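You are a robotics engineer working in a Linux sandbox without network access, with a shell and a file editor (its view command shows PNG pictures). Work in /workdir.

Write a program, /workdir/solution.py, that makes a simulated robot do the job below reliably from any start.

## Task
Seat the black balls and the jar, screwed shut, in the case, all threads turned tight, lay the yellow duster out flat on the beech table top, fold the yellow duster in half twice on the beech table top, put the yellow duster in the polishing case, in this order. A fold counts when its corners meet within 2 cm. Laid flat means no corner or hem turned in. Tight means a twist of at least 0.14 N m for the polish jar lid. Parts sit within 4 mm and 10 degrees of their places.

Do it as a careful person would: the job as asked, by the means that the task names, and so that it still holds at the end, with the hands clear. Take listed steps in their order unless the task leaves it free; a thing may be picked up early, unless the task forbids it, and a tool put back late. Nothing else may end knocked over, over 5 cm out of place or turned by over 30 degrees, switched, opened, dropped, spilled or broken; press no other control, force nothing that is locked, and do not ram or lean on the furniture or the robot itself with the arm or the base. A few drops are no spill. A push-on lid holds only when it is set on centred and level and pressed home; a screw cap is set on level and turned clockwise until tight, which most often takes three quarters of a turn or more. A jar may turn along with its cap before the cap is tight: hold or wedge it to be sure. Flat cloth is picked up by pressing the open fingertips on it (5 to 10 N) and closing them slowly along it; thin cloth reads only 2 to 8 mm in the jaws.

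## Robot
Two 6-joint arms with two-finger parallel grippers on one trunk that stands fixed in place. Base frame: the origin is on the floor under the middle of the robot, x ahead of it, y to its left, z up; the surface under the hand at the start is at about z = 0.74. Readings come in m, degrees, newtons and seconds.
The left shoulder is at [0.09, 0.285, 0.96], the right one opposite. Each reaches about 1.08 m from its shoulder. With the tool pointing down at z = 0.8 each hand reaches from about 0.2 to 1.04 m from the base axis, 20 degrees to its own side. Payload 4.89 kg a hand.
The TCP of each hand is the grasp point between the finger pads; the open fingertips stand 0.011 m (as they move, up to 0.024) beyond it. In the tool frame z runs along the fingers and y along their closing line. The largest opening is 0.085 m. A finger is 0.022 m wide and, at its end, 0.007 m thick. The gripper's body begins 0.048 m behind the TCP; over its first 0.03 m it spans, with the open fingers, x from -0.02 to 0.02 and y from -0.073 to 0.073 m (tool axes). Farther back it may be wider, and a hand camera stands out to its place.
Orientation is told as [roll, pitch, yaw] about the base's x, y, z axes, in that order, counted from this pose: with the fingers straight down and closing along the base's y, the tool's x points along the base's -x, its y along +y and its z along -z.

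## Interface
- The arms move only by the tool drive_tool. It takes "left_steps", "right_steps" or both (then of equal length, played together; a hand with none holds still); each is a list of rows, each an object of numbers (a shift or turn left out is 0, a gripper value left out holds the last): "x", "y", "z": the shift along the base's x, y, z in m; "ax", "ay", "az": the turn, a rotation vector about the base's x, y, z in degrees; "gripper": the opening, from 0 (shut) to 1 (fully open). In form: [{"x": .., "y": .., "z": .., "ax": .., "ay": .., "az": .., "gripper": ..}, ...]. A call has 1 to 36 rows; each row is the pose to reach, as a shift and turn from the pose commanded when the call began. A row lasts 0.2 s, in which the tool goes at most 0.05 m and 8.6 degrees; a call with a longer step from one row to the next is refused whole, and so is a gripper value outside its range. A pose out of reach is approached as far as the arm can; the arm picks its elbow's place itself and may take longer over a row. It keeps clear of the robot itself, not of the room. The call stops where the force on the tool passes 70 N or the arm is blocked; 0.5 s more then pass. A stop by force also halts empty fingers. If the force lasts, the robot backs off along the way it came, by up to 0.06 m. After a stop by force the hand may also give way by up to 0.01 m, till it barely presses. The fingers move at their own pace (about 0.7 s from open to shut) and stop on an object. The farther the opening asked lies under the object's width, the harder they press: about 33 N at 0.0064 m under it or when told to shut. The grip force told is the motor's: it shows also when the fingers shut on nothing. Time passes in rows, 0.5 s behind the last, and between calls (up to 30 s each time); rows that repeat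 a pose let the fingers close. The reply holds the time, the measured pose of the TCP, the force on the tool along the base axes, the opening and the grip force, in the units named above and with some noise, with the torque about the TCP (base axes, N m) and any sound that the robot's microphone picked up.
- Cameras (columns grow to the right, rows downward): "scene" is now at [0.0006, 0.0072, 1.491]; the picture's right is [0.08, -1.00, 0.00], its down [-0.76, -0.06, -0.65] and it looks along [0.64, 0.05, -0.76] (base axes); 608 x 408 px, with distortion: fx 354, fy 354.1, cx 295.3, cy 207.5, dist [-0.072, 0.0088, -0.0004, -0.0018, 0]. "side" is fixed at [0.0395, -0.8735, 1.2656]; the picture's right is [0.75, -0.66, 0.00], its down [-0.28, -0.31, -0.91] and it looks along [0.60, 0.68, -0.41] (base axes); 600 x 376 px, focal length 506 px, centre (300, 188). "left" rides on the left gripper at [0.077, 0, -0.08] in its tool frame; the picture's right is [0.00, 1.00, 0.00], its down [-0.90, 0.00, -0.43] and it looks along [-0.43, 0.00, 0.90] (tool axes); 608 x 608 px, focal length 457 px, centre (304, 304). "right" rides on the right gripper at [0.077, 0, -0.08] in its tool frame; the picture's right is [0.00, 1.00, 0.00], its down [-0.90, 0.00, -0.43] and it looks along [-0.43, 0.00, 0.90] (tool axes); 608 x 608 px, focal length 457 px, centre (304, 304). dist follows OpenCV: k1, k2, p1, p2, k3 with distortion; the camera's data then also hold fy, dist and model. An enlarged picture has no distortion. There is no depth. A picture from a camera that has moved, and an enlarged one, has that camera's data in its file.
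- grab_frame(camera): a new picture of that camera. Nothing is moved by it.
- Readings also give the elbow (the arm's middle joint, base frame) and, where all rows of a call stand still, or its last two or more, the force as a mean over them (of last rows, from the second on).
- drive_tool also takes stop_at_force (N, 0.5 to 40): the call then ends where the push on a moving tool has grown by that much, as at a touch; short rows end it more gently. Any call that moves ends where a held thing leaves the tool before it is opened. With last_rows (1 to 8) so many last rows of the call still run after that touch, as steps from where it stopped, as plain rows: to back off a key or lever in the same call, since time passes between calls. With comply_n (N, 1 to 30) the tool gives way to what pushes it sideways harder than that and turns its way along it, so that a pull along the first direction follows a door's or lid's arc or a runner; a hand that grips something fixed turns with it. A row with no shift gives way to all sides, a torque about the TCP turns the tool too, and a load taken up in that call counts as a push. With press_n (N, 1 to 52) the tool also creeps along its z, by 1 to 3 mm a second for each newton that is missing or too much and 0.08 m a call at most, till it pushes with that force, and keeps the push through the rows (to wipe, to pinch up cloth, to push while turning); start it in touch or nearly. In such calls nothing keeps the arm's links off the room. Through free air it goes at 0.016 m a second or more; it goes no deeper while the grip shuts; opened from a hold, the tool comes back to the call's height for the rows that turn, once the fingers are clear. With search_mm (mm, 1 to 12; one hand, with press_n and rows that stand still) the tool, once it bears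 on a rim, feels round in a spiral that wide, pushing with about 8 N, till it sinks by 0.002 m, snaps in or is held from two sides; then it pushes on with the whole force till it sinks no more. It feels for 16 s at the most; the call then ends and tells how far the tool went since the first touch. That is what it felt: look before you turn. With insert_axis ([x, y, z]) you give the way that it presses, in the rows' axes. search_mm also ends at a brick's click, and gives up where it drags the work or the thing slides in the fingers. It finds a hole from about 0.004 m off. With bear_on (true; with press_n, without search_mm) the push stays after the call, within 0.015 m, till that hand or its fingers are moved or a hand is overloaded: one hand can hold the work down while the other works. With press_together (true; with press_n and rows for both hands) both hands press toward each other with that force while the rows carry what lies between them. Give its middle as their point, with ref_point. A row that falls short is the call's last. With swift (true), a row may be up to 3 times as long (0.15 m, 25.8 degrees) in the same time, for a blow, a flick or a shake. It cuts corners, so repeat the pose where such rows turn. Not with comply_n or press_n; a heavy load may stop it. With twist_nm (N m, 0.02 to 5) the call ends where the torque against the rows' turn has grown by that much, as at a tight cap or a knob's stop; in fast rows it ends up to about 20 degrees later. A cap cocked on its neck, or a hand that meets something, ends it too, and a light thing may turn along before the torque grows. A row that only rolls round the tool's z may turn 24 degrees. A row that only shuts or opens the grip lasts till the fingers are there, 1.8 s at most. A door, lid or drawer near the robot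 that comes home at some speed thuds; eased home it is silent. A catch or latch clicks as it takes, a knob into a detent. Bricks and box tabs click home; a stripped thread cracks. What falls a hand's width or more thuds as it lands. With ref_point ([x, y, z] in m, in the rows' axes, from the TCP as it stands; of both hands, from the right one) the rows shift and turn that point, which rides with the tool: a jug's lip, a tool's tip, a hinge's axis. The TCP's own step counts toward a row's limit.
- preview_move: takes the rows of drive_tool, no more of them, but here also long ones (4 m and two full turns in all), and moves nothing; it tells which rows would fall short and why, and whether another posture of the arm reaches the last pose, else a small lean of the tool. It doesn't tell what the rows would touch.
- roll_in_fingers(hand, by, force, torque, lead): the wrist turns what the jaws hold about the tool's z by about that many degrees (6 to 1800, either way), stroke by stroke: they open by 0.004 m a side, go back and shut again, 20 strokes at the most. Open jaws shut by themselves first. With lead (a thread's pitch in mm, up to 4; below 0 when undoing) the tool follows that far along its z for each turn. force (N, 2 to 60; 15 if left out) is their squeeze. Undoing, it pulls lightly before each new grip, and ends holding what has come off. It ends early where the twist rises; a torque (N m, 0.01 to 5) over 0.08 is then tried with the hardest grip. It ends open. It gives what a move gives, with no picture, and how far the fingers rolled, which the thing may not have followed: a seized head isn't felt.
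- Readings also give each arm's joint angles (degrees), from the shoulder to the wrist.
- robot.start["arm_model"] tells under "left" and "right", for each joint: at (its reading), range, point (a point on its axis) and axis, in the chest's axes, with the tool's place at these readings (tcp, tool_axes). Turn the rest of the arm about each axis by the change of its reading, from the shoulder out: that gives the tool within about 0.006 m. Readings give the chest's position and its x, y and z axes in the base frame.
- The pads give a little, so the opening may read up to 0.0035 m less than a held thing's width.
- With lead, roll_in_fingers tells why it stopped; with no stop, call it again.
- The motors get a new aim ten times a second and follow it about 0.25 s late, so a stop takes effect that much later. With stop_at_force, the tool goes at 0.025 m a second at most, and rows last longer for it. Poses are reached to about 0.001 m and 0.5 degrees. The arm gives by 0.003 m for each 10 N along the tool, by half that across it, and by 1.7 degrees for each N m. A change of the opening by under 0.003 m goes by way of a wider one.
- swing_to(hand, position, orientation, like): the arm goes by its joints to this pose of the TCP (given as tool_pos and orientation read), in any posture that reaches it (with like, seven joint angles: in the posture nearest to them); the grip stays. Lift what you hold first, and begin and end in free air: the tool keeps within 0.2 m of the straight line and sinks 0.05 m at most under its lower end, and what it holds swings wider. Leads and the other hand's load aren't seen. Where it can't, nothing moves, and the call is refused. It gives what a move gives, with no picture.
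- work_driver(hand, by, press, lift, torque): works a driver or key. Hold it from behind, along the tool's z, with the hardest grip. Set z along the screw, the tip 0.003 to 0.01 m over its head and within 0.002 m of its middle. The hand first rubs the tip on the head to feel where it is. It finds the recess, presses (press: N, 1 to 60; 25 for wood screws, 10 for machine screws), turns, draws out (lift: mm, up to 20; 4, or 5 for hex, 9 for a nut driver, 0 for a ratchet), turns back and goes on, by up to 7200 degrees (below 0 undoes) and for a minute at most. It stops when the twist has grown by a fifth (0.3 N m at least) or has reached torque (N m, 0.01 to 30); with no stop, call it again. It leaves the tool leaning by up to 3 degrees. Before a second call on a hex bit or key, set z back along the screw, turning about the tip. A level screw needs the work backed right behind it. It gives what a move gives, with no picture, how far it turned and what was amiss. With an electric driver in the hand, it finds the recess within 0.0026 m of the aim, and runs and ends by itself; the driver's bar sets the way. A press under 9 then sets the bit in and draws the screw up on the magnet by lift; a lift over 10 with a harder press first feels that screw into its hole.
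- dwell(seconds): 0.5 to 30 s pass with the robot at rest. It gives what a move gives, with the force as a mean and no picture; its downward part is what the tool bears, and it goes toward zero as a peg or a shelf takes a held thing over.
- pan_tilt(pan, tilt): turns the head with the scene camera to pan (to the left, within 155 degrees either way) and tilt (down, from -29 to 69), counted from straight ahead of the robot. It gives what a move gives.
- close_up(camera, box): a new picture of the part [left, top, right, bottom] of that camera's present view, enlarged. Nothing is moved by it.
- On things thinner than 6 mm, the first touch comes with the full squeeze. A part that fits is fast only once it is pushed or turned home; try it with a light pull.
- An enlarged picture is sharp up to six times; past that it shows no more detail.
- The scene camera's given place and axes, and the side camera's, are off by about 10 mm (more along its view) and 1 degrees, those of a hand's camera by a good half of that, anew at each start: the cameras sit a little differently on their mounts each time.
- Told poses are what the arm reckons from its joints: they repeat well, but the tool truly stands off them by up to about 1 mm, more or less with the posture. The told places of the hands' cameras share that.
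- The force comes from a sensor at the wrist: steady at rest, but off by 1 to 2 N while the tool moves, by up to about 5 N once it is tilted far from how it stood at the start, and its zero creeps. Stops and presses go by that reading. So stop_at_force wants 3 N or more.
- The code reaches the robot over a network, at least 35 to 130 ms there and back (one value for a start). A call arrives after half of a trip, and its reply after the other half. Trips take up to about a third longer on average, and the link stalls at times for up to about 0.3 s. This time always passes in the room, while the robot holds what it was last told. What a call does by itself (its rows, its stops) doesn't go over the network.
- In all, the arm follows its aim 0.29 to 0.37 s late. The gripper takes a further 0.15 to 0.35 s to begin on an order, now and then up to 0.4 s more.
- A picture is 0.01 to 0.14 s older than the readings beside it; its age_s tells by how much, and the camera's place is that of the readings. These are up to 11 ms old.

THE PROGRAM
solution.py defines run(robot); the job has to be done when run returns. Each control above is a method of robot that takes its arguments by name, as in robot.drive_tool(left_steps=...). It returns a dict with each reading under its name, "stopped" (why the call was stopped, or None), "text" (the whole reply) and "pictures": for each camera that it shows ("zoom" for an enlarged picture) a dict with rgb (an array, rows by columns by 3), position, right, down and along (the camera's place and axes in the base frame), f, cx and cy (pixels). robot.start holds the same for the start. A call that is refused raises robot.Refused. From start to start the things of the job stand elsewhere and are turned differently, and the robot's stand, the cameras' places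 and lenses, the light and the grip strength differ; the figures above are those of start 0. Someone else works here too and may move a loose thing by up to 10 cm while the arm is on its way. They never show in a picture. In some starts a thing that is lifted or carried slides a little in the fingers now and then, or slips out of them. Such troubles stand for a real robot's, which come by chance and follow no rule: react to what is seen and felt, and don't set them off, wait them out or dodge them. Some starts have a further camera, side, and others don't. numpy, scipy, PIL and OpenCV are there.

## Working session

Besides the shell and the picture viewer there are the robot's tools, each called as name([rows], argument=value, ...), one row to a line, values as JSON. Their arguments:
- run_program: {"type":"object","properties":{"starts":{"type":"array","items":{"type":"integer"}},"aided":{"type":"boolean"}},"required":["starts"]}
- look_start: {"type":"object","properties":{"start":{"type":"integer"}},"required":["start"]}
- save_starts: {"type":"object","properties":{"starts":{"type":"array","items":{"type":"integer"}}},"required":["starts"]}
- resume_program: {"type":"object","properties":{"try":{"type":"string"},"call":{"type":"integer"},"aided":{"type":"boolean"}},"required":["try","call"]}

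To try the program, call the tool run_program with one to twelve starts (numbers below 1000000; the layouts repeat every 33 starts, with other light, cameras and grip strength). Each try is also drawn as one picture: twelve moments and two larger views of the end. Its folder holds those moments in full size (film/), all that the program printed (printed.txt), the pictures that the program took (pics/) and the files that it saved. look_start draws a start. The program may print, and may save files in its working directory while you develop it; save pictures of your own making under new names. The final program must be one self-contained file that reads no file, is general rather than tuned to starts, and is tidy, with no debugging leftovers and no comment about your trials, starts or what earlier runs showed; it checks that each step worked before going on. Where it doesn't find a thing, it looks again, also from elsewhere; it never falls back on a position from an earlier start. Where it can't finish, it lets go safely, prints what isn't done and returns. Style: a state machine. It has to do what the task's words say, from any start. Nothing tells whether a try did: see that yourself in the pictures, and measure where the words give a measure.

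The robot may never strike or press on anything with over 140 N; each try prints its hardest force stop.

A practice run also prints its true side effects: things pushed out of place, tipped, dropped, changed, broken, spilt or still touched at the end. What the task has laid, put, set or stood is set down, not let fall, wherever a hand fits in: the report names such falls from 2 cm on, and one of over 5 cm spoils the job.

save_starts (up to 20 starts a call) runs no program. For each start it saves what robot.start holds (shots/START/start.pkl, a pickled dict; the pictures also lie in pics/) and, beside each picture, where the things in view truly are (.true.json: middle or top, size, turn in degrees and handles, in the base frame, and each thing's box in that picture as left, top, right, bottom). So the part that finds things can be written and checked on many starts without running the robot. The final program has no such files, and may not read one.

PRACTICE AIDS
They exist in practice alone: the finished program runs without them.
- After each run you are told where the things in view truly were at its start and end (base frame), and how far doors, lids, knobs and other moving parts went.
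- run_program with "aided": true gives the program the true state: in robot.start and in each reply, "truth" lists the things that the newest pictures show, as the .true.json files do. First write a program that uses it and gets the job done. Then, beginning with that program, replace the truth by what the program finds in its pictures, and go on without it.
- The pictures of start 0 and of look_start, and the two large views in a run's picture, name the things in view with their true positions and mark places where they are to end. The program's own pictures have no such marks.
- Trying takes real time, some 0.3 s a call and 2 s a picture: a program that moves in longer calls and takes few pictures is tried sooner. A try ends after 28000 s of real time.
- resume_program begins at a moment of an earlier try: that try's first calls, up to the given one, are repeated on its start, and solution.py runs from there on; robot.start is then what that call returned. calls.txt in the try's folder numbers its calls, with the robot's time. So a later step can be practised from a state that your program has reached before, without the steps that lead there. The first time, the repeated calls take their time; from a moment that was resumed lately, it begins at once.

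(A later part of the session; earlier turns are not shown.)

```bash
cd /workdir && cat src/h_fold.py
```

```text
# ---------------------------------------------------------------- handling cloth

# A hold sets the open fingers astride a point and closes them along a bearing, while the hand drifts that way.
# It then takes the point through its stops: rows of x, y, height over the table, turn, and lean in x and y.
Hold = namedtuple("Hold", "point closing drift stops")
Move = namedtuple("Move", "cost routes")
PINCH_FORCE, STROKE_FORCE = 9, 4
P = dict(flip=False, prepress=True, stretch=False, mode="normal", normal=0.014, lateral=0.014, width=0.04, anchored=1, release="iron", tilt=47, stow=0.06, foldw=0.05)


def stop(point, height, turn=0.0, lean=(0.0, 0.0)):
    return np.r_[point, height, turn, lean]


def cheapest(moves):
    return min(filter(None, moves), key=lambda move: move.cost, default=None)


class Fingers:
    """Plans and makes the moves of one or both hands on cloth."""

    def __init__(self, rig):
        self.rig = rig

    def postures(self, hand, hold, slack, tilts):
        """The poses in which a hand can begin a hold, each with its cost and the tilt that it keeps."""
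        arm, postures = self.rig.arms[hand], []
        azimuths = [arm.azimuth(point) for point in (hold.point, hold.stops[-1])]
        for turn, side, tilt in itertools.product(range(-slack, slack + 1, 15), (90, -90), tilts):
            yaw = azimuths[0] + wrap(hold.closing + side + turn - azimuths[0])
            wound = max(abs(yaw - azimuths[0]), abs(yaw + hold.stops[-1][3] - azimuths[1]))
            pose = arm.pitching(TIP, above(hold.point, 0.0), yaw, tilt) if wound < 155 else None
            if pose is not None:
                postures.append((abs(turn) / 25 + np.linalg.norm(pose[4:]) / 20 + (wound / 140) ** 3, pose, tilt))
        return postures

    def route(self, hand, hold, first, tilt):
        """A hold's poses: open, closed, and through its stops; None if one is out of reach."""
        line = heading(first[3] + 90)
        drift = hold.drift * np.sign(line @ heading(hold.closing))
        poses = [first, shifted(first, drift * line)]
        for x, y, height, turn, *lean in divided(hold.stops):
            yaw = first[3] + turn
            point = above((x, y) + drift * heading(yaw + 90), height)
            pose = self.rig.arms[hand].leaning(TIP, point, yaw, lean + tilt * heading(yaw), 76)
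            if pose is None or np.linalg.norm(pose[4:]) > 50 + 60 * height:
                return None
            poses.append(pose)
        return [raised(pose, FINGER_HALF_WIDTH * np.sin(np.radians(np.linalg.norm(pose[4:])))) for pose in poses]

    def plan(self, holds, slack=0):
        """The cheapest move that gives one or two holds to the hands, or None."""
        tilts = (0,) if len(holds) == 1 else (0, 10, -10, 20, -20)
        postures = {(hand, index): self.postures(hand, hold, slack, tilts)
                    for hand in HANDS for index, hold in enumerate(holds)}

        @functools.cache
        def route(hand, index, choice):
            return self.route(hand, holds[index], *postures[hand, index][choice][1:])

        def best(hands):
            options = [[(posture[0], hand, index, choice) for choice, posture in enumerate(postures[hand, index])]
                       for index, hand in enumerate(hands)]
            for picks in sorted(itertools.product(*options), key=lambda picks: sum(pick[0] for pick in picks))[:250]:
                routes = {pick[1]: route(*pick[1:]) for pick in picks}
                if all(routes.values()) and (len(holds) == 1 or all(
                        self.rig.gap(dict(zip(routes, poses))) > 0.02 for poses in zip(*routes.values()))):
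                    leans = [distance(poses[-1][4:], hold.stops[-1][4:]) for poses, hold in zip(routes.values(), holds)]
                    return Move(sum(pick[0] for pick in picks) + sum(leans) / 30, routes)
            return None

        return cheapest(map(best, itertools.permutations(HANDS, len(holds))))

    def hover(self, poses, width, height=0.12):
        """Brings the hands over these poses."""
        rig = self.rig
        goals = {hand: rig.arms[hand].lifted(pose, height) for hand, pose in poses.items()}
        if len(goals) == 1:
            rig.park(OTHER[next(iter(goals))])
        elif any(rig.gap(dict(zip(HANDS, both))) < 0.015
                 for both in zip(*(np.linspace(rig.pose(hand), goals[hand], 12) for hand in HANDS))):
            for hand in HANDS:
                rig.park(hand)
        rig.move_all({hand: rig.way_to(hand, goal, height) for hand, goal in goals.items()}, width=width)

    def press(self, hands, force):
        for hand in hands:
            self.rig.touch(hand, 0.035)
        if P["prepress"]:
            self.rig.call("drive_tool", **{hand + "_steps": [{"z": 0.0}] * 5 for hand in hands}, press_n=force)

    def land(self, move, width, force):
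        """Presses the fingertips on the cloth where a move begins."""
        poses = {hand: route[0] for hand, route in move.routes.items()}
        self.hover(poses, width)
        self.rig.move_all({hand: [raised(pose, 0.04), raised(pose, 0.014)] for hand, pose in poses.items()}, pace=0.025)
        self.press(poses, force)

    def rub(self, shifts, widths, force):
        """Takes the pressed fingertips slowly from one opening to another while the hands shift."""
        shares, steps = np.r_[np.linspace(0, 1, 12), 1], {}
        for hand, shift in shifts.items():
            pose = self.rig.pose(hand)
            steps[hand + "_steps"] = [self.rig.row(pose, shifted(pose, late * shift), np.interp(share, (0, 1), widths))
                                      for late, share in itertools.pairwise(shares)]
        self.rig.call("drive_tool", **steps, press_n=force)

    def begin(self, move, widths, force):
        self.land(move, widths[0], force)
        self.rub({hand: route[1] - route[0] for hand, route in move.routes.items()}, widths, force)
        self.rig.follow({hand: [raised(self.rig.pose(hand), 0.007)] for hand in move.routes}, pace=0.002)

    def pinch(self, move, width):
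        self.begin(move, (width, 0.0), PINCH_FORCE if P["prepress"] else 7)
        for hand in move.routes: self.rig.view(hand); DBG.pics[-1]["tag"] = "pinched"  #DBG
        DBG.note(widths=[self.rig.width(hand) for hand in move.routes], first=[r[0] for r in move.routes.values()], last=[r[-1] for r in move.routes.values()])  #DBG
        if not self.holds(move.routes):
            raise Setback("the fingers have no hold of the duster")

    def holds(self, hands):
        return all(self.rig.width(hand) > 0.0007 for hand in hands)

    def carry(self, move, first=2, last=None):
        self.rig.move_all({hand: route[first:last] for hand, route in move.routes.items()}, pace=0.025)
        DBG.note(widths2=[self.rig.width(hand) for hand in move.routes])  #DBG

    def outward(self, hand, centre):
        """The way along the fingers' closing line that leads away from a point."""
        pose = self.rig.pose(hand)
        line = heading(pose[3] + 90)
        return line * np.sign(line @ (place_of(TIP, pose)[:2] - centre))

    def withdraw(self, hands):
        rig = self.rig
        rig.follow({hand: [rig.arms[hand].lifted(rig.pose(hand), 0.1)] for hand in hands}, pace=0.02)

    def brush_off(self, hands, centre):
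        """Opens the fingers a little and draws them outward just over the table, which lays the held part down."""
        rig = self.rig
        rig.grip(hands, 0.016)
        rig.follow({hand: [rig.arms[hand].lifted(shifted(rig.pose(hand), 0.045 * self.outward(hand, centre)), 0)]
                    for hand in hands}, pace=0.012)
        self.withdraw(hands)

    def unpinch(self, hands, centre, width, anchored=1, pull=0.0):
        """Presses the fingers down and opens them, which draws the pinched fold flat."""
        self.press(hands, STROKE_FORCE + 1)
        self.rub({hand: anchored * self.outward(hand, centre) * width / 2 + pull for hand in hands}, (0.004, width + 0.004), STROKE_FORCE + 1)
        self.withdraw(hands)


# ---------------------------------------------------------------- spreading, folding and stowing

class Folder:
    """Spreads, folds and stows the duster."""

    def __init__(self, bench):
        self.bench, self.rig, self.fingers = bench, bench.rig, Fingers(bench.rig)
        self.site = self.place = self.spine = None
        self.tried = []

    def choose_site(self):
        """The place and direction for spreading the duster that both hands reach best."""
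        bench, half = self.bench, DUSTER_SIDE / 2
        case = bench.case.to_base(rectangle(CASE_HALF))
        choices = []
        for depth, along, turn in itertools.product(np.arange(0.19, 0.32, 0.02), np.arange(-0.5, 0.5, 0.02),
                                                    (0, 90, -90)):
            site = Frame(bench.table.to_base([depth - bench.half[0], along]), bench.table.angle + turn)
            apart = -depth_in(case, site.origin)
            if abs(along) < bench.half[1] - 0.23 and apart > half + (0.12 if turn else 0.06):
                reach = max(distance(corner, self.rig.arms[hand].base[:2]) for corner, hand
                            in zip(site.to_base(rectangle(half)), ("left", "left", "right", "right")))
                room = min(apart, 0.27) + min(depth, 0.22)
                choices.append((max(reach, 0.86) - 0.3 * room + 0.01 * reach + abs(site.angle) / 1000, site))
        return min(choices, key=lambda choice: choice[0])[1]

    def see(self):
        """The duster's shape, from a view of all of it."""
        bench = self.bench
        wide = (find_duster(view, view.ground(view.centre), 0.5, 0.002) for view in bench.search_views())
        known = [] if self.place is None else [self.place]
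        for place in itertools.chain(known, (shape.centre for shape in wide if shape)):
            for _ in range(3):
                shape = find_duster(bench.overview(place), place)
                if shape is None or shape.whole and distance(shape.centre, place) < 0.08:
                    break
                place = shape.centre
            if shape:
                self.place = shape.centre
                DBG.cloth("seen"); DBG.log("shape", shape.centre, shape.cover, shape.whole); DBG.pics[-1]["tag"] = "duster"; DBG.seen = DBG.pics[-1]; DBG.snap(self)  #DBG
                return shape
        raise Setback("the duster is not in sight")

    def draw_out(self, tip):
        """Hangs the duster from one tip and trails it over the site, which bares its other corners."""
        table, middle = self.bench.table, self.site.origin
        way = table.axes[1] * np.sign(table.axes[1] @ (middle - self.bench.case.origin))
        stops = [stop((tip.point + self.place) / 2, 0.25)] + [stop(middle + along * way, height) for along, height in (
            (0, 0.44), (-0.16, 0.44), (-0.16, 0.40), (0.20, 0.035), (0.25, 0.004))]
        move = self.fingers.plan([Hold(tip.point + 0.017 * tip.inward, bearing(tip.inward), 0.02, stops)], slack=75)
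        if move:
            DBG.note(op="single", picks=[tip.point])  #DBG
            self.tried.append(tip.point)
            self.fingers.pinch(move, 0.04)
            self.fingers.carry(move)
            self.place, self.tried = middle + 0.06 * way, []
            self.fingers.brush_off(move.routes, middle)
        return bool(move)

    def hang_plan(self, tips, sense, flips):
        """A move that lifts the duster by two tips and trails it onto the site, along or against its direction."""
        site, (a, b) = self.site, tips
        body = heading(bearing(a.point - b.point) + 90)
        body *= np.sign(body @ (self.place - a.point))
        first, way, holds = Frame((a.point + b.point) / 2, bearing(body)), sense * site.axes[0], []
        swing = wrap(bearing(way if flips else -way) - first.angle)
        if abs(swing) > 120:
            return None
        for tip in tips:
            between = unit(first.origin - tip.point)
            hand_of = np.sign(wrap(bearing(body) - bearing(between)))
            corner = Frame(tip.point, bearing(tip.inward) + 45 * hand_of)
            point = corner.to_base([P["normal"], -hand_of * P["lateral"]])
            off = dict(normal=0, diagonal=-45, hem=-90, across=45)[P["mode"]] * hand_of
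            closing = corner.angle + off if off else bearing(body)
            aside = heading(first.angle + swing + 90) * first.to_local(point)[1] * 0.995
            back = 0.012 * (P["release"] == "back") * (way * np.cos(np.radians(off)) + unit(aside) * abs(np.sin(np.radians(off))))
            end = DUSTER_SIDE / 2 - 0.02
            stops = [stop(point + 0.02 * body, 0.04), stop(point + (self.place - first.origin) / 2, 0.22)]
            stops += [stop(site.origin + aside + along * way - k * back, height, swing) for along, height, k in (
                (-0.2, 0.36, 0), (-0.2, 0.30, 0), (end - 0.045, 0.04, 0), (end, 0.018 if back.any() else 0.004, 0), (end, 0.004, 1))]
            holds.append(Hold(point, closing, P["anchored"] * P["width"] / 2, stops))
        move = self.fingers.plan(holds, slack=45)
        if move: DBG.flips[id(move.routes)] = flips  #DBG
        return move and Move(move.cost + 0.3 * sense + 3 * (flips != P["flip"]), move.routes)

    def lay_out(self, tips):
        move = cheapest(self.hang_plan(tips, sense, flips) for sense in (-1, 1) for flips in (False, True))
        if move:
            DBG.note(op="pair", picks=[tip.point for tip in tips], merits=[tip.merit for tip in tips], flips=DBG.flips[id(move.routes)])  #DBG
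            self.tried += [tip.point for tip in tips]
            self.fingers.pinch(move, P["width"])
            self.fingers.carry(move, last=11)
            lack = DUSTER_SIDE - 0.005 - distance(tips[0].point, tips[1].point)
            if P["stretch"] and lack > 0.01:
                poses = {hand: self.rig.pose(hand) for hand in HANDS}
                out = {hand: unit(place_of(TIP, poses[hand]) - place_of(TIP, poses[OTHER[hand]])) for hand in HANDS}
                why = self.rig.follow({hand: [shifted(poses[hand], out[hand] * lack / 2)] for hand in HANDS}, pace=0.002, stop_at_force=3)
                gain = distance(self.rig.pose("left")[:3], poses["left"][:3])
                DBG.note(stretch=(lack, 2 * gain, why, [self.rig.force(hand) for hand in HANDS]))  #DBG
                for hand in HANDS:
                    move.routes[hand] = [shifted(pose, out[hand] * (gain - 0.004 * bool(why))) for pose in move.routes[hand]]
            self.fingers.carry(move, first=11)
            self.place, self.tried = self.site.origin, []
            for hand in move.routes: self.rig.view(hand); DBG.pics[-1]["tag"] = "laid"  #DBG
            if P["release"] == "iron":
                self.fingers.brush_off(move.routes, self.place)
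            else:
                way = unit(sum(self.rig.pose(hand)[:2] for hand in HANDS) / 2 - self.place)
                self.fingers.unpinch(move.routes, self.place, P["width"], P["anchored"], 0.012 * way)
        return bool(move)

    def spread(self, shape):
        """Opens the duster further, by two corners if two show, else by one tip."""
        tips, pairs = [], []
        for tip in shape.tips():
            misses = sum(distance(tip.point, point) < 0.03 for point in self.tried)
            tips.append(tip._replace(merit=tip.merit - 0.25 * misses, point=tip.point + 0.008 * misses * tip.inward))
        for a, b in itertools.combinations(tips, 2) if shape.cover > 0.28 else ():
            span = distance(a.point, b.point)
            across = Frame(a.point, bearing(b.point - a.point)).to_local(shape.outline)[:, 1]
            if 0.15 < span < 0.315:
                pairs.append((a.merit + b.merit + 3 * min(span, 0.28) - 12 * min(across.max(), -across.min()), a, b))
        for merit, *pair in sorted(pairs, key=lambda pair: -pair[0])[:4]:
            if merit > 0.7 and self.lay_out(pair):
                return
        for tip in sorted(tips, key=lambda tip: -tip.merit - 6 * distance(tip.point, shape.centre)):
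            if self.draw_out(tip):
                return
        raise Setback("no tip of the duster is in reach")

    def smooth(self, corner, inward, reach):
        """Pins the cloth with one finger this far inside a corner, and strokes it outward with the other."""
        pin, width = corner + reach * inward, min(reach + 0.01, 0.08)
        move = self.fingers.plan([Hold(pin, bearing(-inward), width / 2, [stop(pin, 0.02)])], slack=45)
        if move:
            self.fingers.begin(move, (0.003, width), STROKE_FORCE)
            self.fingers.withdraw(move.routes)

    def fold_plan(self, corners):
        """A move that lifts a cloth by its midline and trails it down double, toward its first two corners."""
        ends = (corners[:2] + corners[:1:-1]) / 2
        line = unit(ends[1] - ends[0])
        way = heading(bearing(line) - 90)
        goal = self.bench.on_table(self.site.origin, 0.19)
        shift = goal + 0.055 * way - ends.mean(axis=0)
        holds = []
        for point in (ends[0] + 0.017 * line, ends[1] - 0.017 * line):
            stops = [stop(point, 0.06), stop(point, 0.165)] + [
                stop(point + shift - back * way, height, lean=-tilt * P["tilt"] * way) for back, height, tilt in (
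                    (0.165, 0.165, 0), (0.165, 0.135, 0), (0.075, 0.088, 0.7), (0.025, 0.024, 1), (0, 0.004, 1))]
            holds.append(Hold(point, bearing(way), 0.0, stops))
        return self.fingers.plan(holds), way, goal

    def fold(self, shape):
        """Folds the duster in half, across its length if it has one."""
        corners = [np.roll(shape.corners(), turn, axis=0) for turn in range(4)]
        plans = [self.fold_plan(c) for c in corners if distance(c[0], c[1]) < 1.4 * distance(c[1], c[2])]
        move, way, goal = min((plan for plan in plans if plan[0]), key=lambda plan: plan[0].cost + 3 * abs(plan[1] @ unit(self.place)), default=(None,) * 3)
        if move is None:
            raise Setback("the duster lies out of reach for a fold")
        DBG.note(op="fold", way=way, picks=[place_of(TIP, r[0])[:2] for r in move.routes.values()])  #DBG
        self.fingers.pinch(move, P["foldw"])
        self.fingers.carry(move)
        self.place, self.spine = goal, bearing(way)
        for hand in move.routes: self.rig.view(hand); DBG.pics[-1]["tag"] = "laid"  #DBG
        self.rig.follow({hand: [raised(self.rig.pose(hand), 0.003)] for hand in HANDS})
        self.fingers.brush_off(move.routes, goal)

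    def slide(self, box, goal):
        """Slides the folded duster from one frame to another under the pressed, open fingertips."""
        turn = wrap(goal.angle - box.angle)
        stops = [stop(box.origin, 0), stop(goal.origin, 0, turn)]
        move = self.fingers.plan([Hold(box.origin, box.angle, 0.0, stops)], slack=90)
        if move is None:
            raise Setback("the duster lies out of reach")
        DBG.note(op="slide")  #DBG
        self.fingers.land(move, 0.08, STROKE_FORCE + 1)
        (hand, route), = move.routes.items()
        self.rig.follow({hand: [shifted(self.rig.pose(hand), route[-1] - route[0])]}, pace=0.01, turn_pace=5,
                        press_n=STROKE_FORCE + 1)
        self.place, self.spine = goal.origin, self.spine + turn
        self.fingers.withdraw([hand])

    def drag_in(self, box, half):
        """Pinches the folded duster along its spine and draws it low over the rim into the tray."""
        tray, way, width = self.bench.case.to_base(TRAY_AT), box.axes[0], P["stow"]
        ahead = half[0] - 0.006 - width / 2
        point, end = box.origin + ahead * way, tray + (ahead + 0.01) * way
        stops = [stop(point + 0.015 * way, 0.055), stop(tray - 0.05 * way, 0.055), stop(end - 0.02 * way, 0.03),
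                 stop(end, 0.018)]
        move = self.fingers.plan([Hold(point, bearing(-way), width / 2, stops)])
        if move is None:
            raise Setback("the duster lies out of reach")
        DBG.note(op="drag")  #DBG
        self.fingers.pinch(move, width)
        self.fingers.carry(move)
        self.place = tray
        self.fingers.unpinch(move.routes, tray - way, width)
```

```bash
cd /workdir && cat exp/e16.py && cat exp/e14.py && cat src/e_duster.py
```

```text
def run(robot):
    rig,b,f=RESTORE(robot,SNAP); F=f.fingers; H='right'; arm=rig.arms[H]
    def quad(sh): C=sh.corners(); return np.roll(C,-np.argmin(C.sum(1)),0)
    def pic(): rig.view(H); DBG.pics[-1]['tag']='pinched'; DBG.cloth('')
    def side(t): rig.call('grab_frame',camera='scene'); DBG.pics[-1]['tag']='side '+t
    def arch(e,way):
        p=e+0.015*way; m=F.plan([Hold(p,bearing(way)+90,0,[stop(p,.02)])]); F.land(m,.08,3); F.rub({h:np.zeros(2) for h in m.routes},(.08,.04),3); F.withdraw(m.routes)
    def low(p,h,w,yaw,lean): return pose_with(np.array([0,np.sign(heading(yaw+90)@lean)*-(w/2+.007),tip_length(w)]),above(p,h),yaw,lean)
    def scoop(e,way,T=48):
        yaw=arm.azimuth(e)+wrap(bearing(way)+90-arm.azimuth(e),180); W=.05
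        a=low(e-.025*way,.002,W,yaw,T*way); F.hover({H:a},W); rig.move(H,raised(a,.01),pace=.025); rig.touch(H,.02); dz=rig.pose(H)[2]-a[2]+.002; DBG.log('NOTE dz',dz)
        rig.move(H,low(e-.025*way,dz+.001,W,yaw,T*way)); pic(); q=e+.016*way
        rig.move(H,low(q,dz+.001,W,yaw,T*way),pace=.008); pic(); o=rig.pose(H); ws=np.r_[np.linspace(W,0,8),0,0]
        rig.call('drive_tool',right_steps=[rig.row(o,low(q,dz+.002,w,yaw,T*way),w) for w in ws]); pic(); DBG.log('NOTE w',rig.width(H))
        return place_of(TIP,rig.pose(H))[:2],yaw
    try:
        c=quad(f.see()); e,g=(c[0]+c[3])/2,(c[1]+c[2])/2; way=unit(g-e); arch(e,way); f.see()
        q,yaw=scoop(e,way); end=g-0.022*way; L=distance(q,end)
        R=[arm.leaning(TIP,above(q+(end-q)*a,0.009+h*L),yaw,t*way) for a,h,t in divided([(0,0,48),(0.04,0.12,40),(0.2,0.28,25),(0.5,0.38,0),(0.8,0.28,-15),(0.99,0.11,-20),(1,0,-20)])]
        rig.move(H,*R[:13],pace=.02); side('mid'); rig.move(H,*R[13:],pace=.02); side('laid'); pic(); F.brush_off([H],q)
        c=quad(f.see()); tray=b.case.to_base(TRAY_AT); w=-b.case.axes[1]; f.spine=bearing(-way)
        f.slide(Frame(c.mean(0),bearing(c[0]+c[3]-c[1]-c[2])),Frame(tray-0.27*w,bearing(w)))
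        c=quad(f.see()); e=(c[0]+c[1])/2; arch(e,-w); f.see(); q,yaw=scoop(e,-w); end=tray+.058*w
        R=[pose_with(TIP,above(p,h),yaw,-48*w) for p,h in ((q+.01*w,.055),(tray-.05*w,.055),(end-.02*w,.03),(end,.015))]
        rig.move(H,*R[:2],pace=.015); side('rim'); rig.move(H,*R[2:],pace=.015); pic()
        rig.follow({H:[raised(rig.pose(H),0.005)]*3},width=0.016); rig.move(H,shifted(rig.pose(H),np.r_[0.022*w,0.015]),pace=0.008); F.withdraw([H])
        f.place=tray; f.see()
    finally: DBG.save()
V=dict(E=dict(prepress=False),F={},S=dict(normal=.010,width=.03),G=dict(normal=.025,width=.036,release='back'),
  H=dict(mode='diagonal',normal=.022,lateral=.022,width=.036,release='back'),X=dict(mode='across',normal=.018,lateral=.018,width=.036,anchored=0,release='press'),
  Y=dict(mode='hem',lateral=.026,width=.036,release='back'))
def run(robot):
    rig=Rig(robot); DBG.rig=rig; DBG.on=True; b=Bench(rig); p=Packer(b); f=Folder(b); S=WHICH(robot); P0=dict(P); rng=np.random.default_rng(S)
    def free():
        for h in HANDS:
            if rig.pose(h)[2]<0.9 or rig.width(h)<0.02:
                rig.grip([h],min(rig.width(h)+.025,.085)); rig.follow({h:[raised(rig.pose(h),.05)]})
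    def tr(g):
        try: return g()
        except (Setback,robot.Refused) as e: DBG.log('SETBACK',e); DBG.note(setback=str(e)); free()
    def see(t):
        sh=f.see(); DBG.pics[-1]['step']=t; return sh
    try:
        b.find_table(0); b.calibrate(0); DBG.tag='survey'; b.survey(); DBG.tag=''
        for g in (p.seat_balls,p.seat_jar,p.screw_lid):
            for i in range(6):
                if tr(g): break
            else: print('FAILED',g.__name__)
        f.site=f.choose_site(); order=list(rng.permutation(list(V)))*3; smoothed=True
        for i in range(17):
            sh=see('s%d'%i); t=DBG.truth('yellow duster')[0]; K=np.array(t['own_corners']); P.update(P0)
            flat=t['lies_open']>=0.96 and np.linalg.norm(K-np.roll(K,1,0),axis=1).min()>0.275
            if sh.cover>0.88 and not smoothed:
                smoothed=True; todo=[c for c in sh.corners() if -depth_in(sh.outline,c)>0.008 or K[cdist([c],K[:,:2]).argmin(),2]>0.748]
                if todo:
                    DBG.note(op='smooth',picks=todo)
                    for c in todo: tr(lambda:f.smooth(c,unit(sh.centre-c),max(0.06,0.02-2*depth_in(sh.outline,c))))
                    continue
            if flat and i>=10: break
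            v=order.pop(); P.update(V[v]); P['stretch']=bool(rng.integers(2)); P['flip']=v in 'EFS' and rng.random()<.35; DBG.note(variant=v); smoothed=False
            tr(lambda:f.spread(sh))
        else: return
        P['tilt']=[0,47,25][S%3]; P['stow']=[0.05,0.065][S%2]; DBG.log('NOTE',P)
        tr(lambda:f.fold(sh)); sh=see('f1'); tr(lambda:f.fold(sh)); sh=see('f2')
        tray=b.case.to_base(TRAY_AT); w=-b.case.axes[1]
        tr(lambda:f.slide(box_around(sh.outline,f.spine)[0],Frame(tray-0.22*w,bearing(w)))); sh=see('f3')
        tr(lambda:f.drag_in(*box_around(sh.outline,f.spine))); see('in')
    finally: DBG.save()

# ---------------------------------------------------------------- the duster in pictures

Tip = namedtuple("Tip", "point inward angle merit")


def duster_mask(plan):
    tint = plan.yellow - plan.red
    possible = plan.seen & (plan.red > -0.25) & (plan.light > -2.0)
    surely = tint[possible & (tint > 0.28)]
    return possible & (tint > (np.clip(0.35 * np.median(surely), 0.14, 0.25) if len(surely) else 0.25))


def line_through(points):
    """The middle of a run of points, its direction from first to last, and their scatter about that line."""
    middle = points.mean(axis=0)
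    _, spread, axes = np.linalg.svd(points - middle, full_matrices=False)
    return middle, axes[0] * np.sign(axes[0] @ (points[-1] - points[0])), spread[1] / np.sqrt(len(points))


def crossing(first, second):
    along = np.linalg.lstsq(np.c_[first[1], -second[1]], second[0] - first[0], rcond=None)[0][0]
    return first[0] + along * first[1]


class Shape:
    """The outline of the duster as it lies."""

    def __init__(self, outline):
        self.outline = resampled(ndimage.gaussian_filter1d(outline, 1.0, axis=0, mode="wrap"), 0.001)
        self.centre = centroid(outline)
        self.cover = area(outline) / DUSTER_SIDE ** 2

    def run(self, index, first, last):
        return self.outline[(index + np.arange(first, last, np.sign(last - first))) % len(self.outline)]

    def tips(self):
        """The outline's points; the merit of each tells how much it looks like a corner of the cloth."""
        back, ahead = (np.roll(self.outline, shift, axis=0) - self.outline for shift in (12, -12))
        bend = np.linalg.norm(back + ahead, axis=1)
        tips = []
        for index in np.flatnonzero((bend > 0.006) & (bend == ndimage.maximum_filter1d(bend, 17, mode="wrap"))):
            point, inward = self.outline[index], unit(back[index] + ahead[index])
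            if depth_in(self.outline, point + 0.004 * inward) > 0:
                sides = line_through(self.run(index, -4, -32)), line_through(self.run(index, 4, 32))
                angle = np.degrees(np.arccos(np.clip(sides[0][1] @ sides[1][1], -1, 1)))
                flaws = [(angle - 88) / 16, distance(crossing(*sides), point) / 0.005,
                         (sides[0][2] + sides[1][2]) / 0.002]
                tips.append(Tip(point, inward, angle, 1 / (1 + np.sum(np.square(flaws)))))
        return tips

    def corners(self):
        """The corners of the four-sided figure that the outline's sides follow, anticlockwise."""
        frame, half = box_around(self.outline, 0.0)
        local = frame.to_local(self.outline) / half
        sides = []
        for angle in (0, 90, 180, 270):
            out, along = local @ heading(angle), abs(local @ heading(angle + 90))
            sides.append(line_through(self.outline[(out > along) & (along < 0.8)]))
        return np.array([crossing(sides[i], sides[(i + 1) % 4]) for i in range(4)])

    def is_flat(self):
        if self.cover < 0.9:
            return False
        corners = self.corners()
        dent = max(-depth_in(self.outline, point) for point in np.vstack([corners, resampled(corners, 0.01)]))
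        DBG.log("flat?", self.cover, dent, np.linalg.norm(corners - np.roll(corners, 1, 0), axis=1))  #DBG
        return dent < 0.009


def find_duster(view, centre, half=0.34, scale=0.001):
    """The duster's shape in a view and whether all of it shows, or None."""
    plan = Plan(view, centre, half, scale, height=0.002)
    blobs = plan.blobs(duster_mask(plan), speck=0.003, crack=0.003)
    if not blobs or area(blobs[0]) < 0.003:
        return None
    hidden = cv2.morphologyEx((~plan.seen | (plan.light < -0.7) & (plan.yellow < -0.12)).astype(np.uint8),
                              cv2.MORPH_OPEN, plan.disc(0.012))
    shape = Shape(blobs[0])
    shape.whole = plan.at(cv2.dilate(hidden, plan.disc(0.008)), shape.outline).sum() < 8
    return shape
```

```bash
cd /workdir && cat src/b_view.py src/c_find.py src/d_parts.py
```

```text
# ---------------------------------------------------------------- pictures

class View:
    """A picture with the place and lens of its camera."""

    def __init__(self, picture, position=None, axes=None):
        self.picture, self.rgb = picture, picture["rgb"]
        self.position = np.array(picture["position"]) if position is None else position
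        self.axes = np.c_[picture["right"], picture["down"], picture["along"]] if axes is None else axes
        self.focal = np.array([picture["f"], picture.get("fy", picture["f"])])
        self.centre = np.array([picture["cx"], picture["cy"]]) - 0.5
        self.radial = np.array(picture.get("dist", (0.0, 0.0)))[:2]

    @classmethod
    def of_hand(cls, picture, pose, mount):
        axes = tool_axes(pose) @ CAMERA_AXES @ Rotation.from_rotvec(mount[3:]).as_matrix()
        return cls(picture, place_of(CAMERA_PLACE + mount[:3], pose), axes)

    def bulge(self, rays):
        square = np.minimum((rays ** 2).sum(axis=-1, keepdims=True), 2.0)
        return 1 + self.radial[0] * square + self.radial[1] * square ** 2

    def project(self, points):
        local = (points - self.position) @ self.axes
        rays = local[..., :2] / np.maximum(local[..., 2:], 1e-3)
        return (rays * self.bulge(rays) * self.focal + self.centre).astype(np.float32)

    def ground(self, pixels, height=0.0):
        """Where the rays through these pixels come to a height over the table."""
        seen = rays = (np.asarray(pixels, float) - self.centre) / self.focal
        for _ in range(4):
            rays = seen / self.bulge(rays)
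        rays = rays @ self.axes.T[:2] + self.axes[:, 2]
        return self.position[:2] + rays[..., :2] * (TABLE_Z + height - self.position[2]) / rays[..., 2:]

    def shows(self, points):
        pixels = self.project(points)
        return ((pixels >= 0) & (pixels <= np.array(self.rgb.shape[1::-1]) - 1)).all(axis=-1)

    def sample(self, points):
        """The picture's green at a list of points in space."""
        return ndimage.map_coordinates(self.rgb[..., 1], self.project(points).T[::-1], order=1, output=np.float32)


class Plan:
    """A view redrawn to scale as seen from above, with its colours told relative to the table's wood."""

    def __init__(self, view, centre, half, scale, height=0.0):
        self.view, self.scale, self.corner = view, scale, np.asarray(centre)[:2] - half
        steps = np.arange(int(2 * half / scale))
        self.points = self.to_base(np.stack(np.meshgrid(steps, steps), axis=-1))
        pixels = view.project(above(self.points, height))
        self.seen = ((pixels >= 0) & (pixels <= np.array(view.rgb.shape[1::-1]) - 1)).all(axis=-1)
        self.rgb = cv2.remap(view.rgb, pixels, None, cv2.INTER_LINEAR, borderMode=cv2.BORDER_REPLICATE)
        self.light, self.red, self.yellow = np.moveaxis(tones(self.rgb) - wood_tone(view.rgb), -1, 0)

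    def to_base(self, cells):
        return self.corner + np.asarray(cells) * self.scale

    def to_cells(self, points):
        return np.round((np.asarray(points)[..., :2] - self.corner) / self.scale).astype(np.int32)

    def inside(self, polygon):
        return cv2.fillPoly(np.zeros(self.seen.shape, np.uint8), [self.to_cells(polygon)], 1) > 0

    def at(self, image, points):
        cells = np.clip(self.to_cells(points), 0, len(image) - 1)
        return image[cells[..., 1], cells[..., 0]]

    def disc(self, size):
        cells = int(size / self.scale) // 2 * 2 + 1
        return cv2.getStructuringElement(cv2.MORPH_ELLIPSE, (cells, cells))

    def blobs(self, mask, speck=0.0, crack=0.0):
        """The outlines of a mask's patches, largest first, with cracks closed and specks left out."""
        mask = cv2.morphologyEx(mask.astype(np.uint8), cv2.MORPH_CLOSE, self.disc(crack))
        mask = cv2.morphologyEx(mask, cv2.MORPH_OPEN, self.disc(speck))
        contours = cv2.findContours(mask, cv2.RETR_EXTERNAL, cv2.CHAIN_APPROX_NONE)[0]
        outlines = [self.to_base(contour[:, 0]) for contour in contours if cv2.contourArea(contour) > 0]
        return sorted(outlines, key=area, reverse=True)

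    def wood(self):
        return self.seen & (self.light > -0.6) & (abs(self.red) < 0.13) & (abs(self.yellow - 0.02) < 0.22)


def tones(rgb):
    """Logarithms of green, of red over green and of green over blue."""
    red, green, blue = np.moveaxis(np.log(cv2.GaussianBlur(rgb.astype(np.float32), (0, 0), 0.8) + 8), -1, 0)
    return np.stack([green, red - green, green - blue], axis=-1)


def wood_tone(rgb):
    """The tones of the light, warm wood in a picture, whatever the camera's exposure and cast."""
    values = tones(rgb)[::3, ::3].reshape(-1, 3)
    light, red, yellow = values.T
    warm = values[(red > 0.02) & (red < 0.42) & (yellow > 0.17) & (yellow < 0.68) & (yellow > red) & (light > 4.4)]
    if len(warm) < 50:
        return np.array([5.15, 0.21, 0.37], np.float32)
    return np.median(warm[warm[:, 0] > np.percentile(warm[:, 0], 95) - 0.4], axis=0)


def area(outline):
    return cv2.contourArea(np.float32(outline))


def centroid(outline):
    moments = cv2.moments(np.float32(outline) * 1000)
    return np.array([moments["m10"], moments["m01"]]) / moments["m00"] / 1000


def resampled(outline, step):
    closed = np.vstack([outline, outline[:1]])
    run = np.r_[0, np.cumsum(np.linalg.norm(np.diff(closed, axis=0), axis=1))]
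    marks = np.arange(0, run[-1], step)
    return np.c_[np.interp(marks, run, closed[:, 0]), np.interp(marks, run, closed[:, 1])]


def hull(points):
    return cv2.convexHull(np.float32(points))[:, 0].astype(float)


def depth_in(outline, point):
    """How far a point lies inside an outline; below zero outside it."""
    return cv2.pointPolygonTest(np.float32(outline), (float(point[0]), float(point[1])), True)


def box_around(outline, towards):
    """The frame and half sizes of the least rectangle round an outline, with its x axis nearest a bearing."""
    centre, _, angle = cv2.minAreaRect(np.float32(outline) * 1000)
    frame = Frame(np.array(centre) / 1000, towards + wrap(angle - towards, 90))
    return frame, abs(frame.to_local(outline)).max(axis=0)


# ---------------------------------------------------------------- camera mounts and the table

def wood_grain(view, centre):
    plan = Plan(view, centre, 0.24, 0.0008)
    grain = cv2.GaussianBlur(plan.light, (0, 0), 0.8) - cv2.GaussianBlur(plan.light, (0, 0), 6)
    bare = cv2.morphologyEx((plan.wood() & (plan.red < 0.08)).astype(np.uint8), cv2.MORPH_CLOSE, plan.disc(0.008))
    return plan, grain, cv2.erode(bare, np.ones((41, 41), np.uint8))


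def grain_matches(first, second, search, half=16):
    """The pixels at which two views show the same marks in the wood."""
    (plan, grain, bare), (other_plan, other_grain, other_bare) = first, second
    edge = half + search
    shared = np.pad((bare & other_bare)[edge:-edge, edge:-edge], edge)
    marks = cv2.goodFeaturesToTrack(grain, 50, 0.03, 15, mask=shared, blockSize=11)
    pairs = []
    for u, v in [] if marks is None else marks[:, 0].astype(int):
        fit = cv2.matchTemplate(other_grain[v - edge:v + edge + 1, u - edge:u + edge + 1],
                                grain[v - half:v + half + 1, u - half:u + half + 1], cv2.TM_CCOEFF_NORMED)
        _, peak, _, (a, b) = cv2.minMaxLoc(fit)
        if peak > 0.65 and min(a, b) > 0 and max(a, b) < 2 * search:
            before, after = np.array([fit[b, a - 1], fit[b - 1, a]]), np.array([fit[b, a + 1], fit[b + 1, a]])
            fraction = (before - after) / (before + after - 2 * peak - 1e-6) / 2
            pairs.append([(u, v), fraction + (u + a - search, v + b - search)])
    points = above(plan.to_base(np.reshape(pairs, (-1, 2, 2))), 0.0)
    return plan.view.project(points[:, 0]), other_plan.view.project(points[:, 1])


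def find_mount(shots, centre):
    """The shift and turn of a hand camera that make its pictures of the table agree, or None."""
    mount = np.zeros(6)
    for search in (36, 10, 5):
        grains = [wood_grain(View.of_hand(picture, pose, mount), centre) for picture, pose in shots]
        matches = [(i, j, *grain_matches(grains[i], grains[j], search))
                   for i, j in itertools.combinations(range(len(shots)), 2)]

        def misfit(trial):
            views = [View.of_hand(picture, pose, trial) for picture, pose in shots]
            return np.concatenate([(views[i].ground(a) - views[j].ground(b)).ravel() for i, j, a, b in matches]
                                  + [0.02 * trial]) * 1000

        for tolerance in (3.0, 0.5):
            mount = least_squares(misfit, mount, loss="cauchy", f_scale=tolerance, x_scale=0.01).x
    errors = abs(misfit(mount))
    DBG.log("mount", mount, len(errors), np.median(errors))  #DBG
    return mount if (errors < 0.6).sum() > max(80, 0.6 * len(errors)) else None


def find_table(views):
    """The frame (x away from the robot) and half sizes of as much table top as the views show, or None."""
    plans = [Plan(view, (0.5, 0.0), 1.2, 0.004) for view in views]
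    blobs = plans[0].blobs(np.any([plan.wood() for plan in plans], axis=0), speck=0.05)
    blobs = [blob for blob in blobs if area(blob) > 0.015 and cdist(blob[::4], blobs[0][::4]).min() < 0.25]
    if sum(map(area, blobs)) < 0.2:
        return None
    outline = hull(np.vstack(blobs))
    frame, half = box_around(outline, bearing(centroid(outline)))
    if half[0] > half[1]:
        frame, half = box_around(outline, frame.angle + 90 * np.sign(frame.axes[1] @ frame.origin))
    return frame, half - 0.005



# ---------------------------------------------------------------- the case and the parts in pictures

def hexagon(centre, flats, corner_bearing):
    return ring(centre, flats / np.sqrt(3), 6, corner_bearing)


def case_rims():
    """Points along the case's outer edge and its tray's rim, and the ways outward from them."""
    figures = rectangle(CASE_HALF), TRAY_AT + rectangle(TRAY_HALF)
    marks = [(point, heading(bearing(b - a) + 90)) for figure in figures
             for a, b in zip(figure, np.roll(figure, 1, axis=0))
             for point in np.linspace(a, b, int(distance(a, b) / 0.003))[1:-1]]
    return np.moveaxis(marks, 1, 0)


RIM_POINTS, RIM_OUTWARD = case_rims()


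def rim_contrast(view, case, spread):
    """How much lighter the picture is just outside the case's rims than just inside them."""
    outer, inner = (above(case.to_base(RIM_POINTS + side * RIM_OUTWARD), CASE_HEIGHT) for side in (spread, -spread))
    shown = view.shows(outer)
    step = np.log((view.sample(outer) + 8) / (view.sample(inner) + 8))
    return np.tanh(np.maximum(step[shown], 0) / 0.6).sum() / max(shown.sum(), 100)


def fit_case(view, case):
    """The case's frame near a rough one, and how clearly its rims show there."""
    def moved(change):
        return Frame(case.origin + change[:2] / 1000, case.angle + change[2] / 2)

    trials = np.array(list(itertools.product(range(-12, 13, 3), range(-9, 10, 3), (-5, 0, 5))), float)
    change = max(trials, key=lambda trial: rim_contrast(view, moved(trial), 0.0025))
    for spread in (0.002, 0.0007):
        simplex = change + np.vstack([np.zeros(3), np.eye(3)]) * spread * 600
        change = minimize(lambda trial: -rim_contrast(view, moved(trial), spread), change, method="Nelder-Mead",
                          options={"initial_simplex": simplex, "xatol": 0.05, "fatol": 0.001}).x
    return moved(change), rim_contrast(view, moved(change), 0.0012)


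def find_case(view, table):
    """The case's frame, with x toward its pocket, if a view shows all of it; else None."""
    plan = Plan(view, table.origin, 0.7, 0.002, CASE_HEIGHT)
    walnut = plan.seen & (plan.light < -0.55) & (abs(plan.red - 0.14) < 0.16) & (abs(plan.yellow + 0.02) < 0.18)
    for outline in plan.blobs(walnut, speck=0.014, crack=0.006):
        box, half = box_around(outline, table.angle)
        if abs(np.sort(half)[::-1] - CASE_HALF).max() < 0.015:
            lengthwise = box.angle + 90 * (half[1] > half[0])
            case, clarity = max((fit_case(view, Frame(box.origin, wrap(lengthwise + turn))) for turn in (0, 180)),
                                key=lambda fit: fit[1])
            DBG.log("case", case.origin, case.angle, clarity)  #DBG
            if clarity > 0.33:
                return case
    return None


def ball_mask(plan):
    ground = ndimage.grey_closing(plan.light, size=int(0.02 / plan.scale))
    black = (plan.light < -0.8) & (plan.red + plan.yellow < -0.2) & (plan.red > -0.5)
    return ndimage.binary_fill_holes(black | (ground > -0.5) & (plan.light < ground - 0.7))


def polish_mask(plan):
    return (plan.light > -1.7) & (abs(plan.red - 0.04) < 0.125) & (plan.yellow < -0.15)


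def lid_mask(plan):
    return plan.red > 0.33


# A part is found by a round mark of one colour: its mask, its radius, and how high over the part's foot it lies.
# The fingers take the part where it has this width, with their tips at this height over its foot.
Part = namedtuple("Part", "name mask radius mark height width tips seated")
BALL = Part("ball", ball_mask, 0.0057, 0.007, 2 * BALL_RADIUS, 2 * BALL_RADIUS, 0.0018, 0.0156)
JAR = Part("jar", polish_mask, POLISH_RADIUS, JAR_HEIGHT, JAR_HEIGHT, JAR_FLATS, 0.019, 0.005)
LID = Part("lid", lid_mask, LID_RADIUS, 0.0105, LID_HEIGHT, 2 * LID_RADIUS, 0.0025, 0.045)


def find_marks(view, part, centre, half, foot=0.0):
    """The places, nearest the centre first, where a view shows such a part, if its foot is at this height."""
    plan = Plan(view, centre, half, min(half / 250, 0.001), foot + part.mark)
    places = []
    for outline in plan.blobs(plan.seen & part.mask(plan), speck=0.5 * part.radius, crack=0.002):
        size = np.sqrt(area(outline) / np.pi)
        place = centroid(outline)
        spokes = np.linalg.norm(outline - place, axis=1)
        if 0.7 < size / part.radius < 1.35 and spokes.min() > 0.55 * spokes.max():
            around = ring(place, 1.15 * size + 0.001)
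            walled = plan.at((plan.red < -0.08) & (plan.light > -1.5), around).mean() > 0.25
            if plan.at(plan.seen, around).all() and (walled or part is not JAR):
                places.append(place)
    return sorted(places, key=lambda place: distance(place, centre[:2]))


def on_rest(view, place):
    """Whether a ball lies on the green rest."""
    plan = Plan(view, place, 0.03, 0.001, BALL_RADIUS)
    return plan.at(plan.red < -0.55, ring(place, 0.012)).mean() > 0.5


def jar_corner(view, place, foot=0.0):
    """The bearing of one of the six corners of the jar."""
    plan = Plan(view, place, 0.05, 0.0003, foot + JAR_SHOULDER)
    pale = np.clip(-(plan.yellow + 0.12) / 0.08, -1, 1)

    def agreement(angle):
        edges = np.vstack([above(hexagon(place, JAR_FLATS, angle), foot + height) for height in (0, JAR_SHOULDER)])
        return pale[plan.inside(hull(view.ground(view.project(edges), foot + JAR_SHOULDER)))].sum()

    return float(np.argmax(ndimage.gaussian_filter1d([agreement(angle) for angle in range(60)], 2.0, mode="wrap")))


def slide_between(before, after, rim, search=30):
    """By how many pixels a held part, with this rim in the first view, has moved in the second."""
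    first, second = (np.float32(np.pad(tones(view.rgb) * (0.15, 1, 1), [(search, search)] * 2 + [(0, 0)], "edge"))
                     for view in (before, after))
    left, top, width, height = cv2.boundingRect(before.project(rim))
    fit = cv2.matchTemplate(second[top:, left:][:height + 2 * search, :width + 2 * search],
                            first[top + search:, left + search:][:height, :width], cv2.TM_CCOEFF_NORMED)
    DBG.log("slide", np.subtract(cv2.minMaxLoc(fit)[3], search), fit.max())  #DBG
    return distance(cv2.minMaxLoc(fit)[3], (search, search))
```

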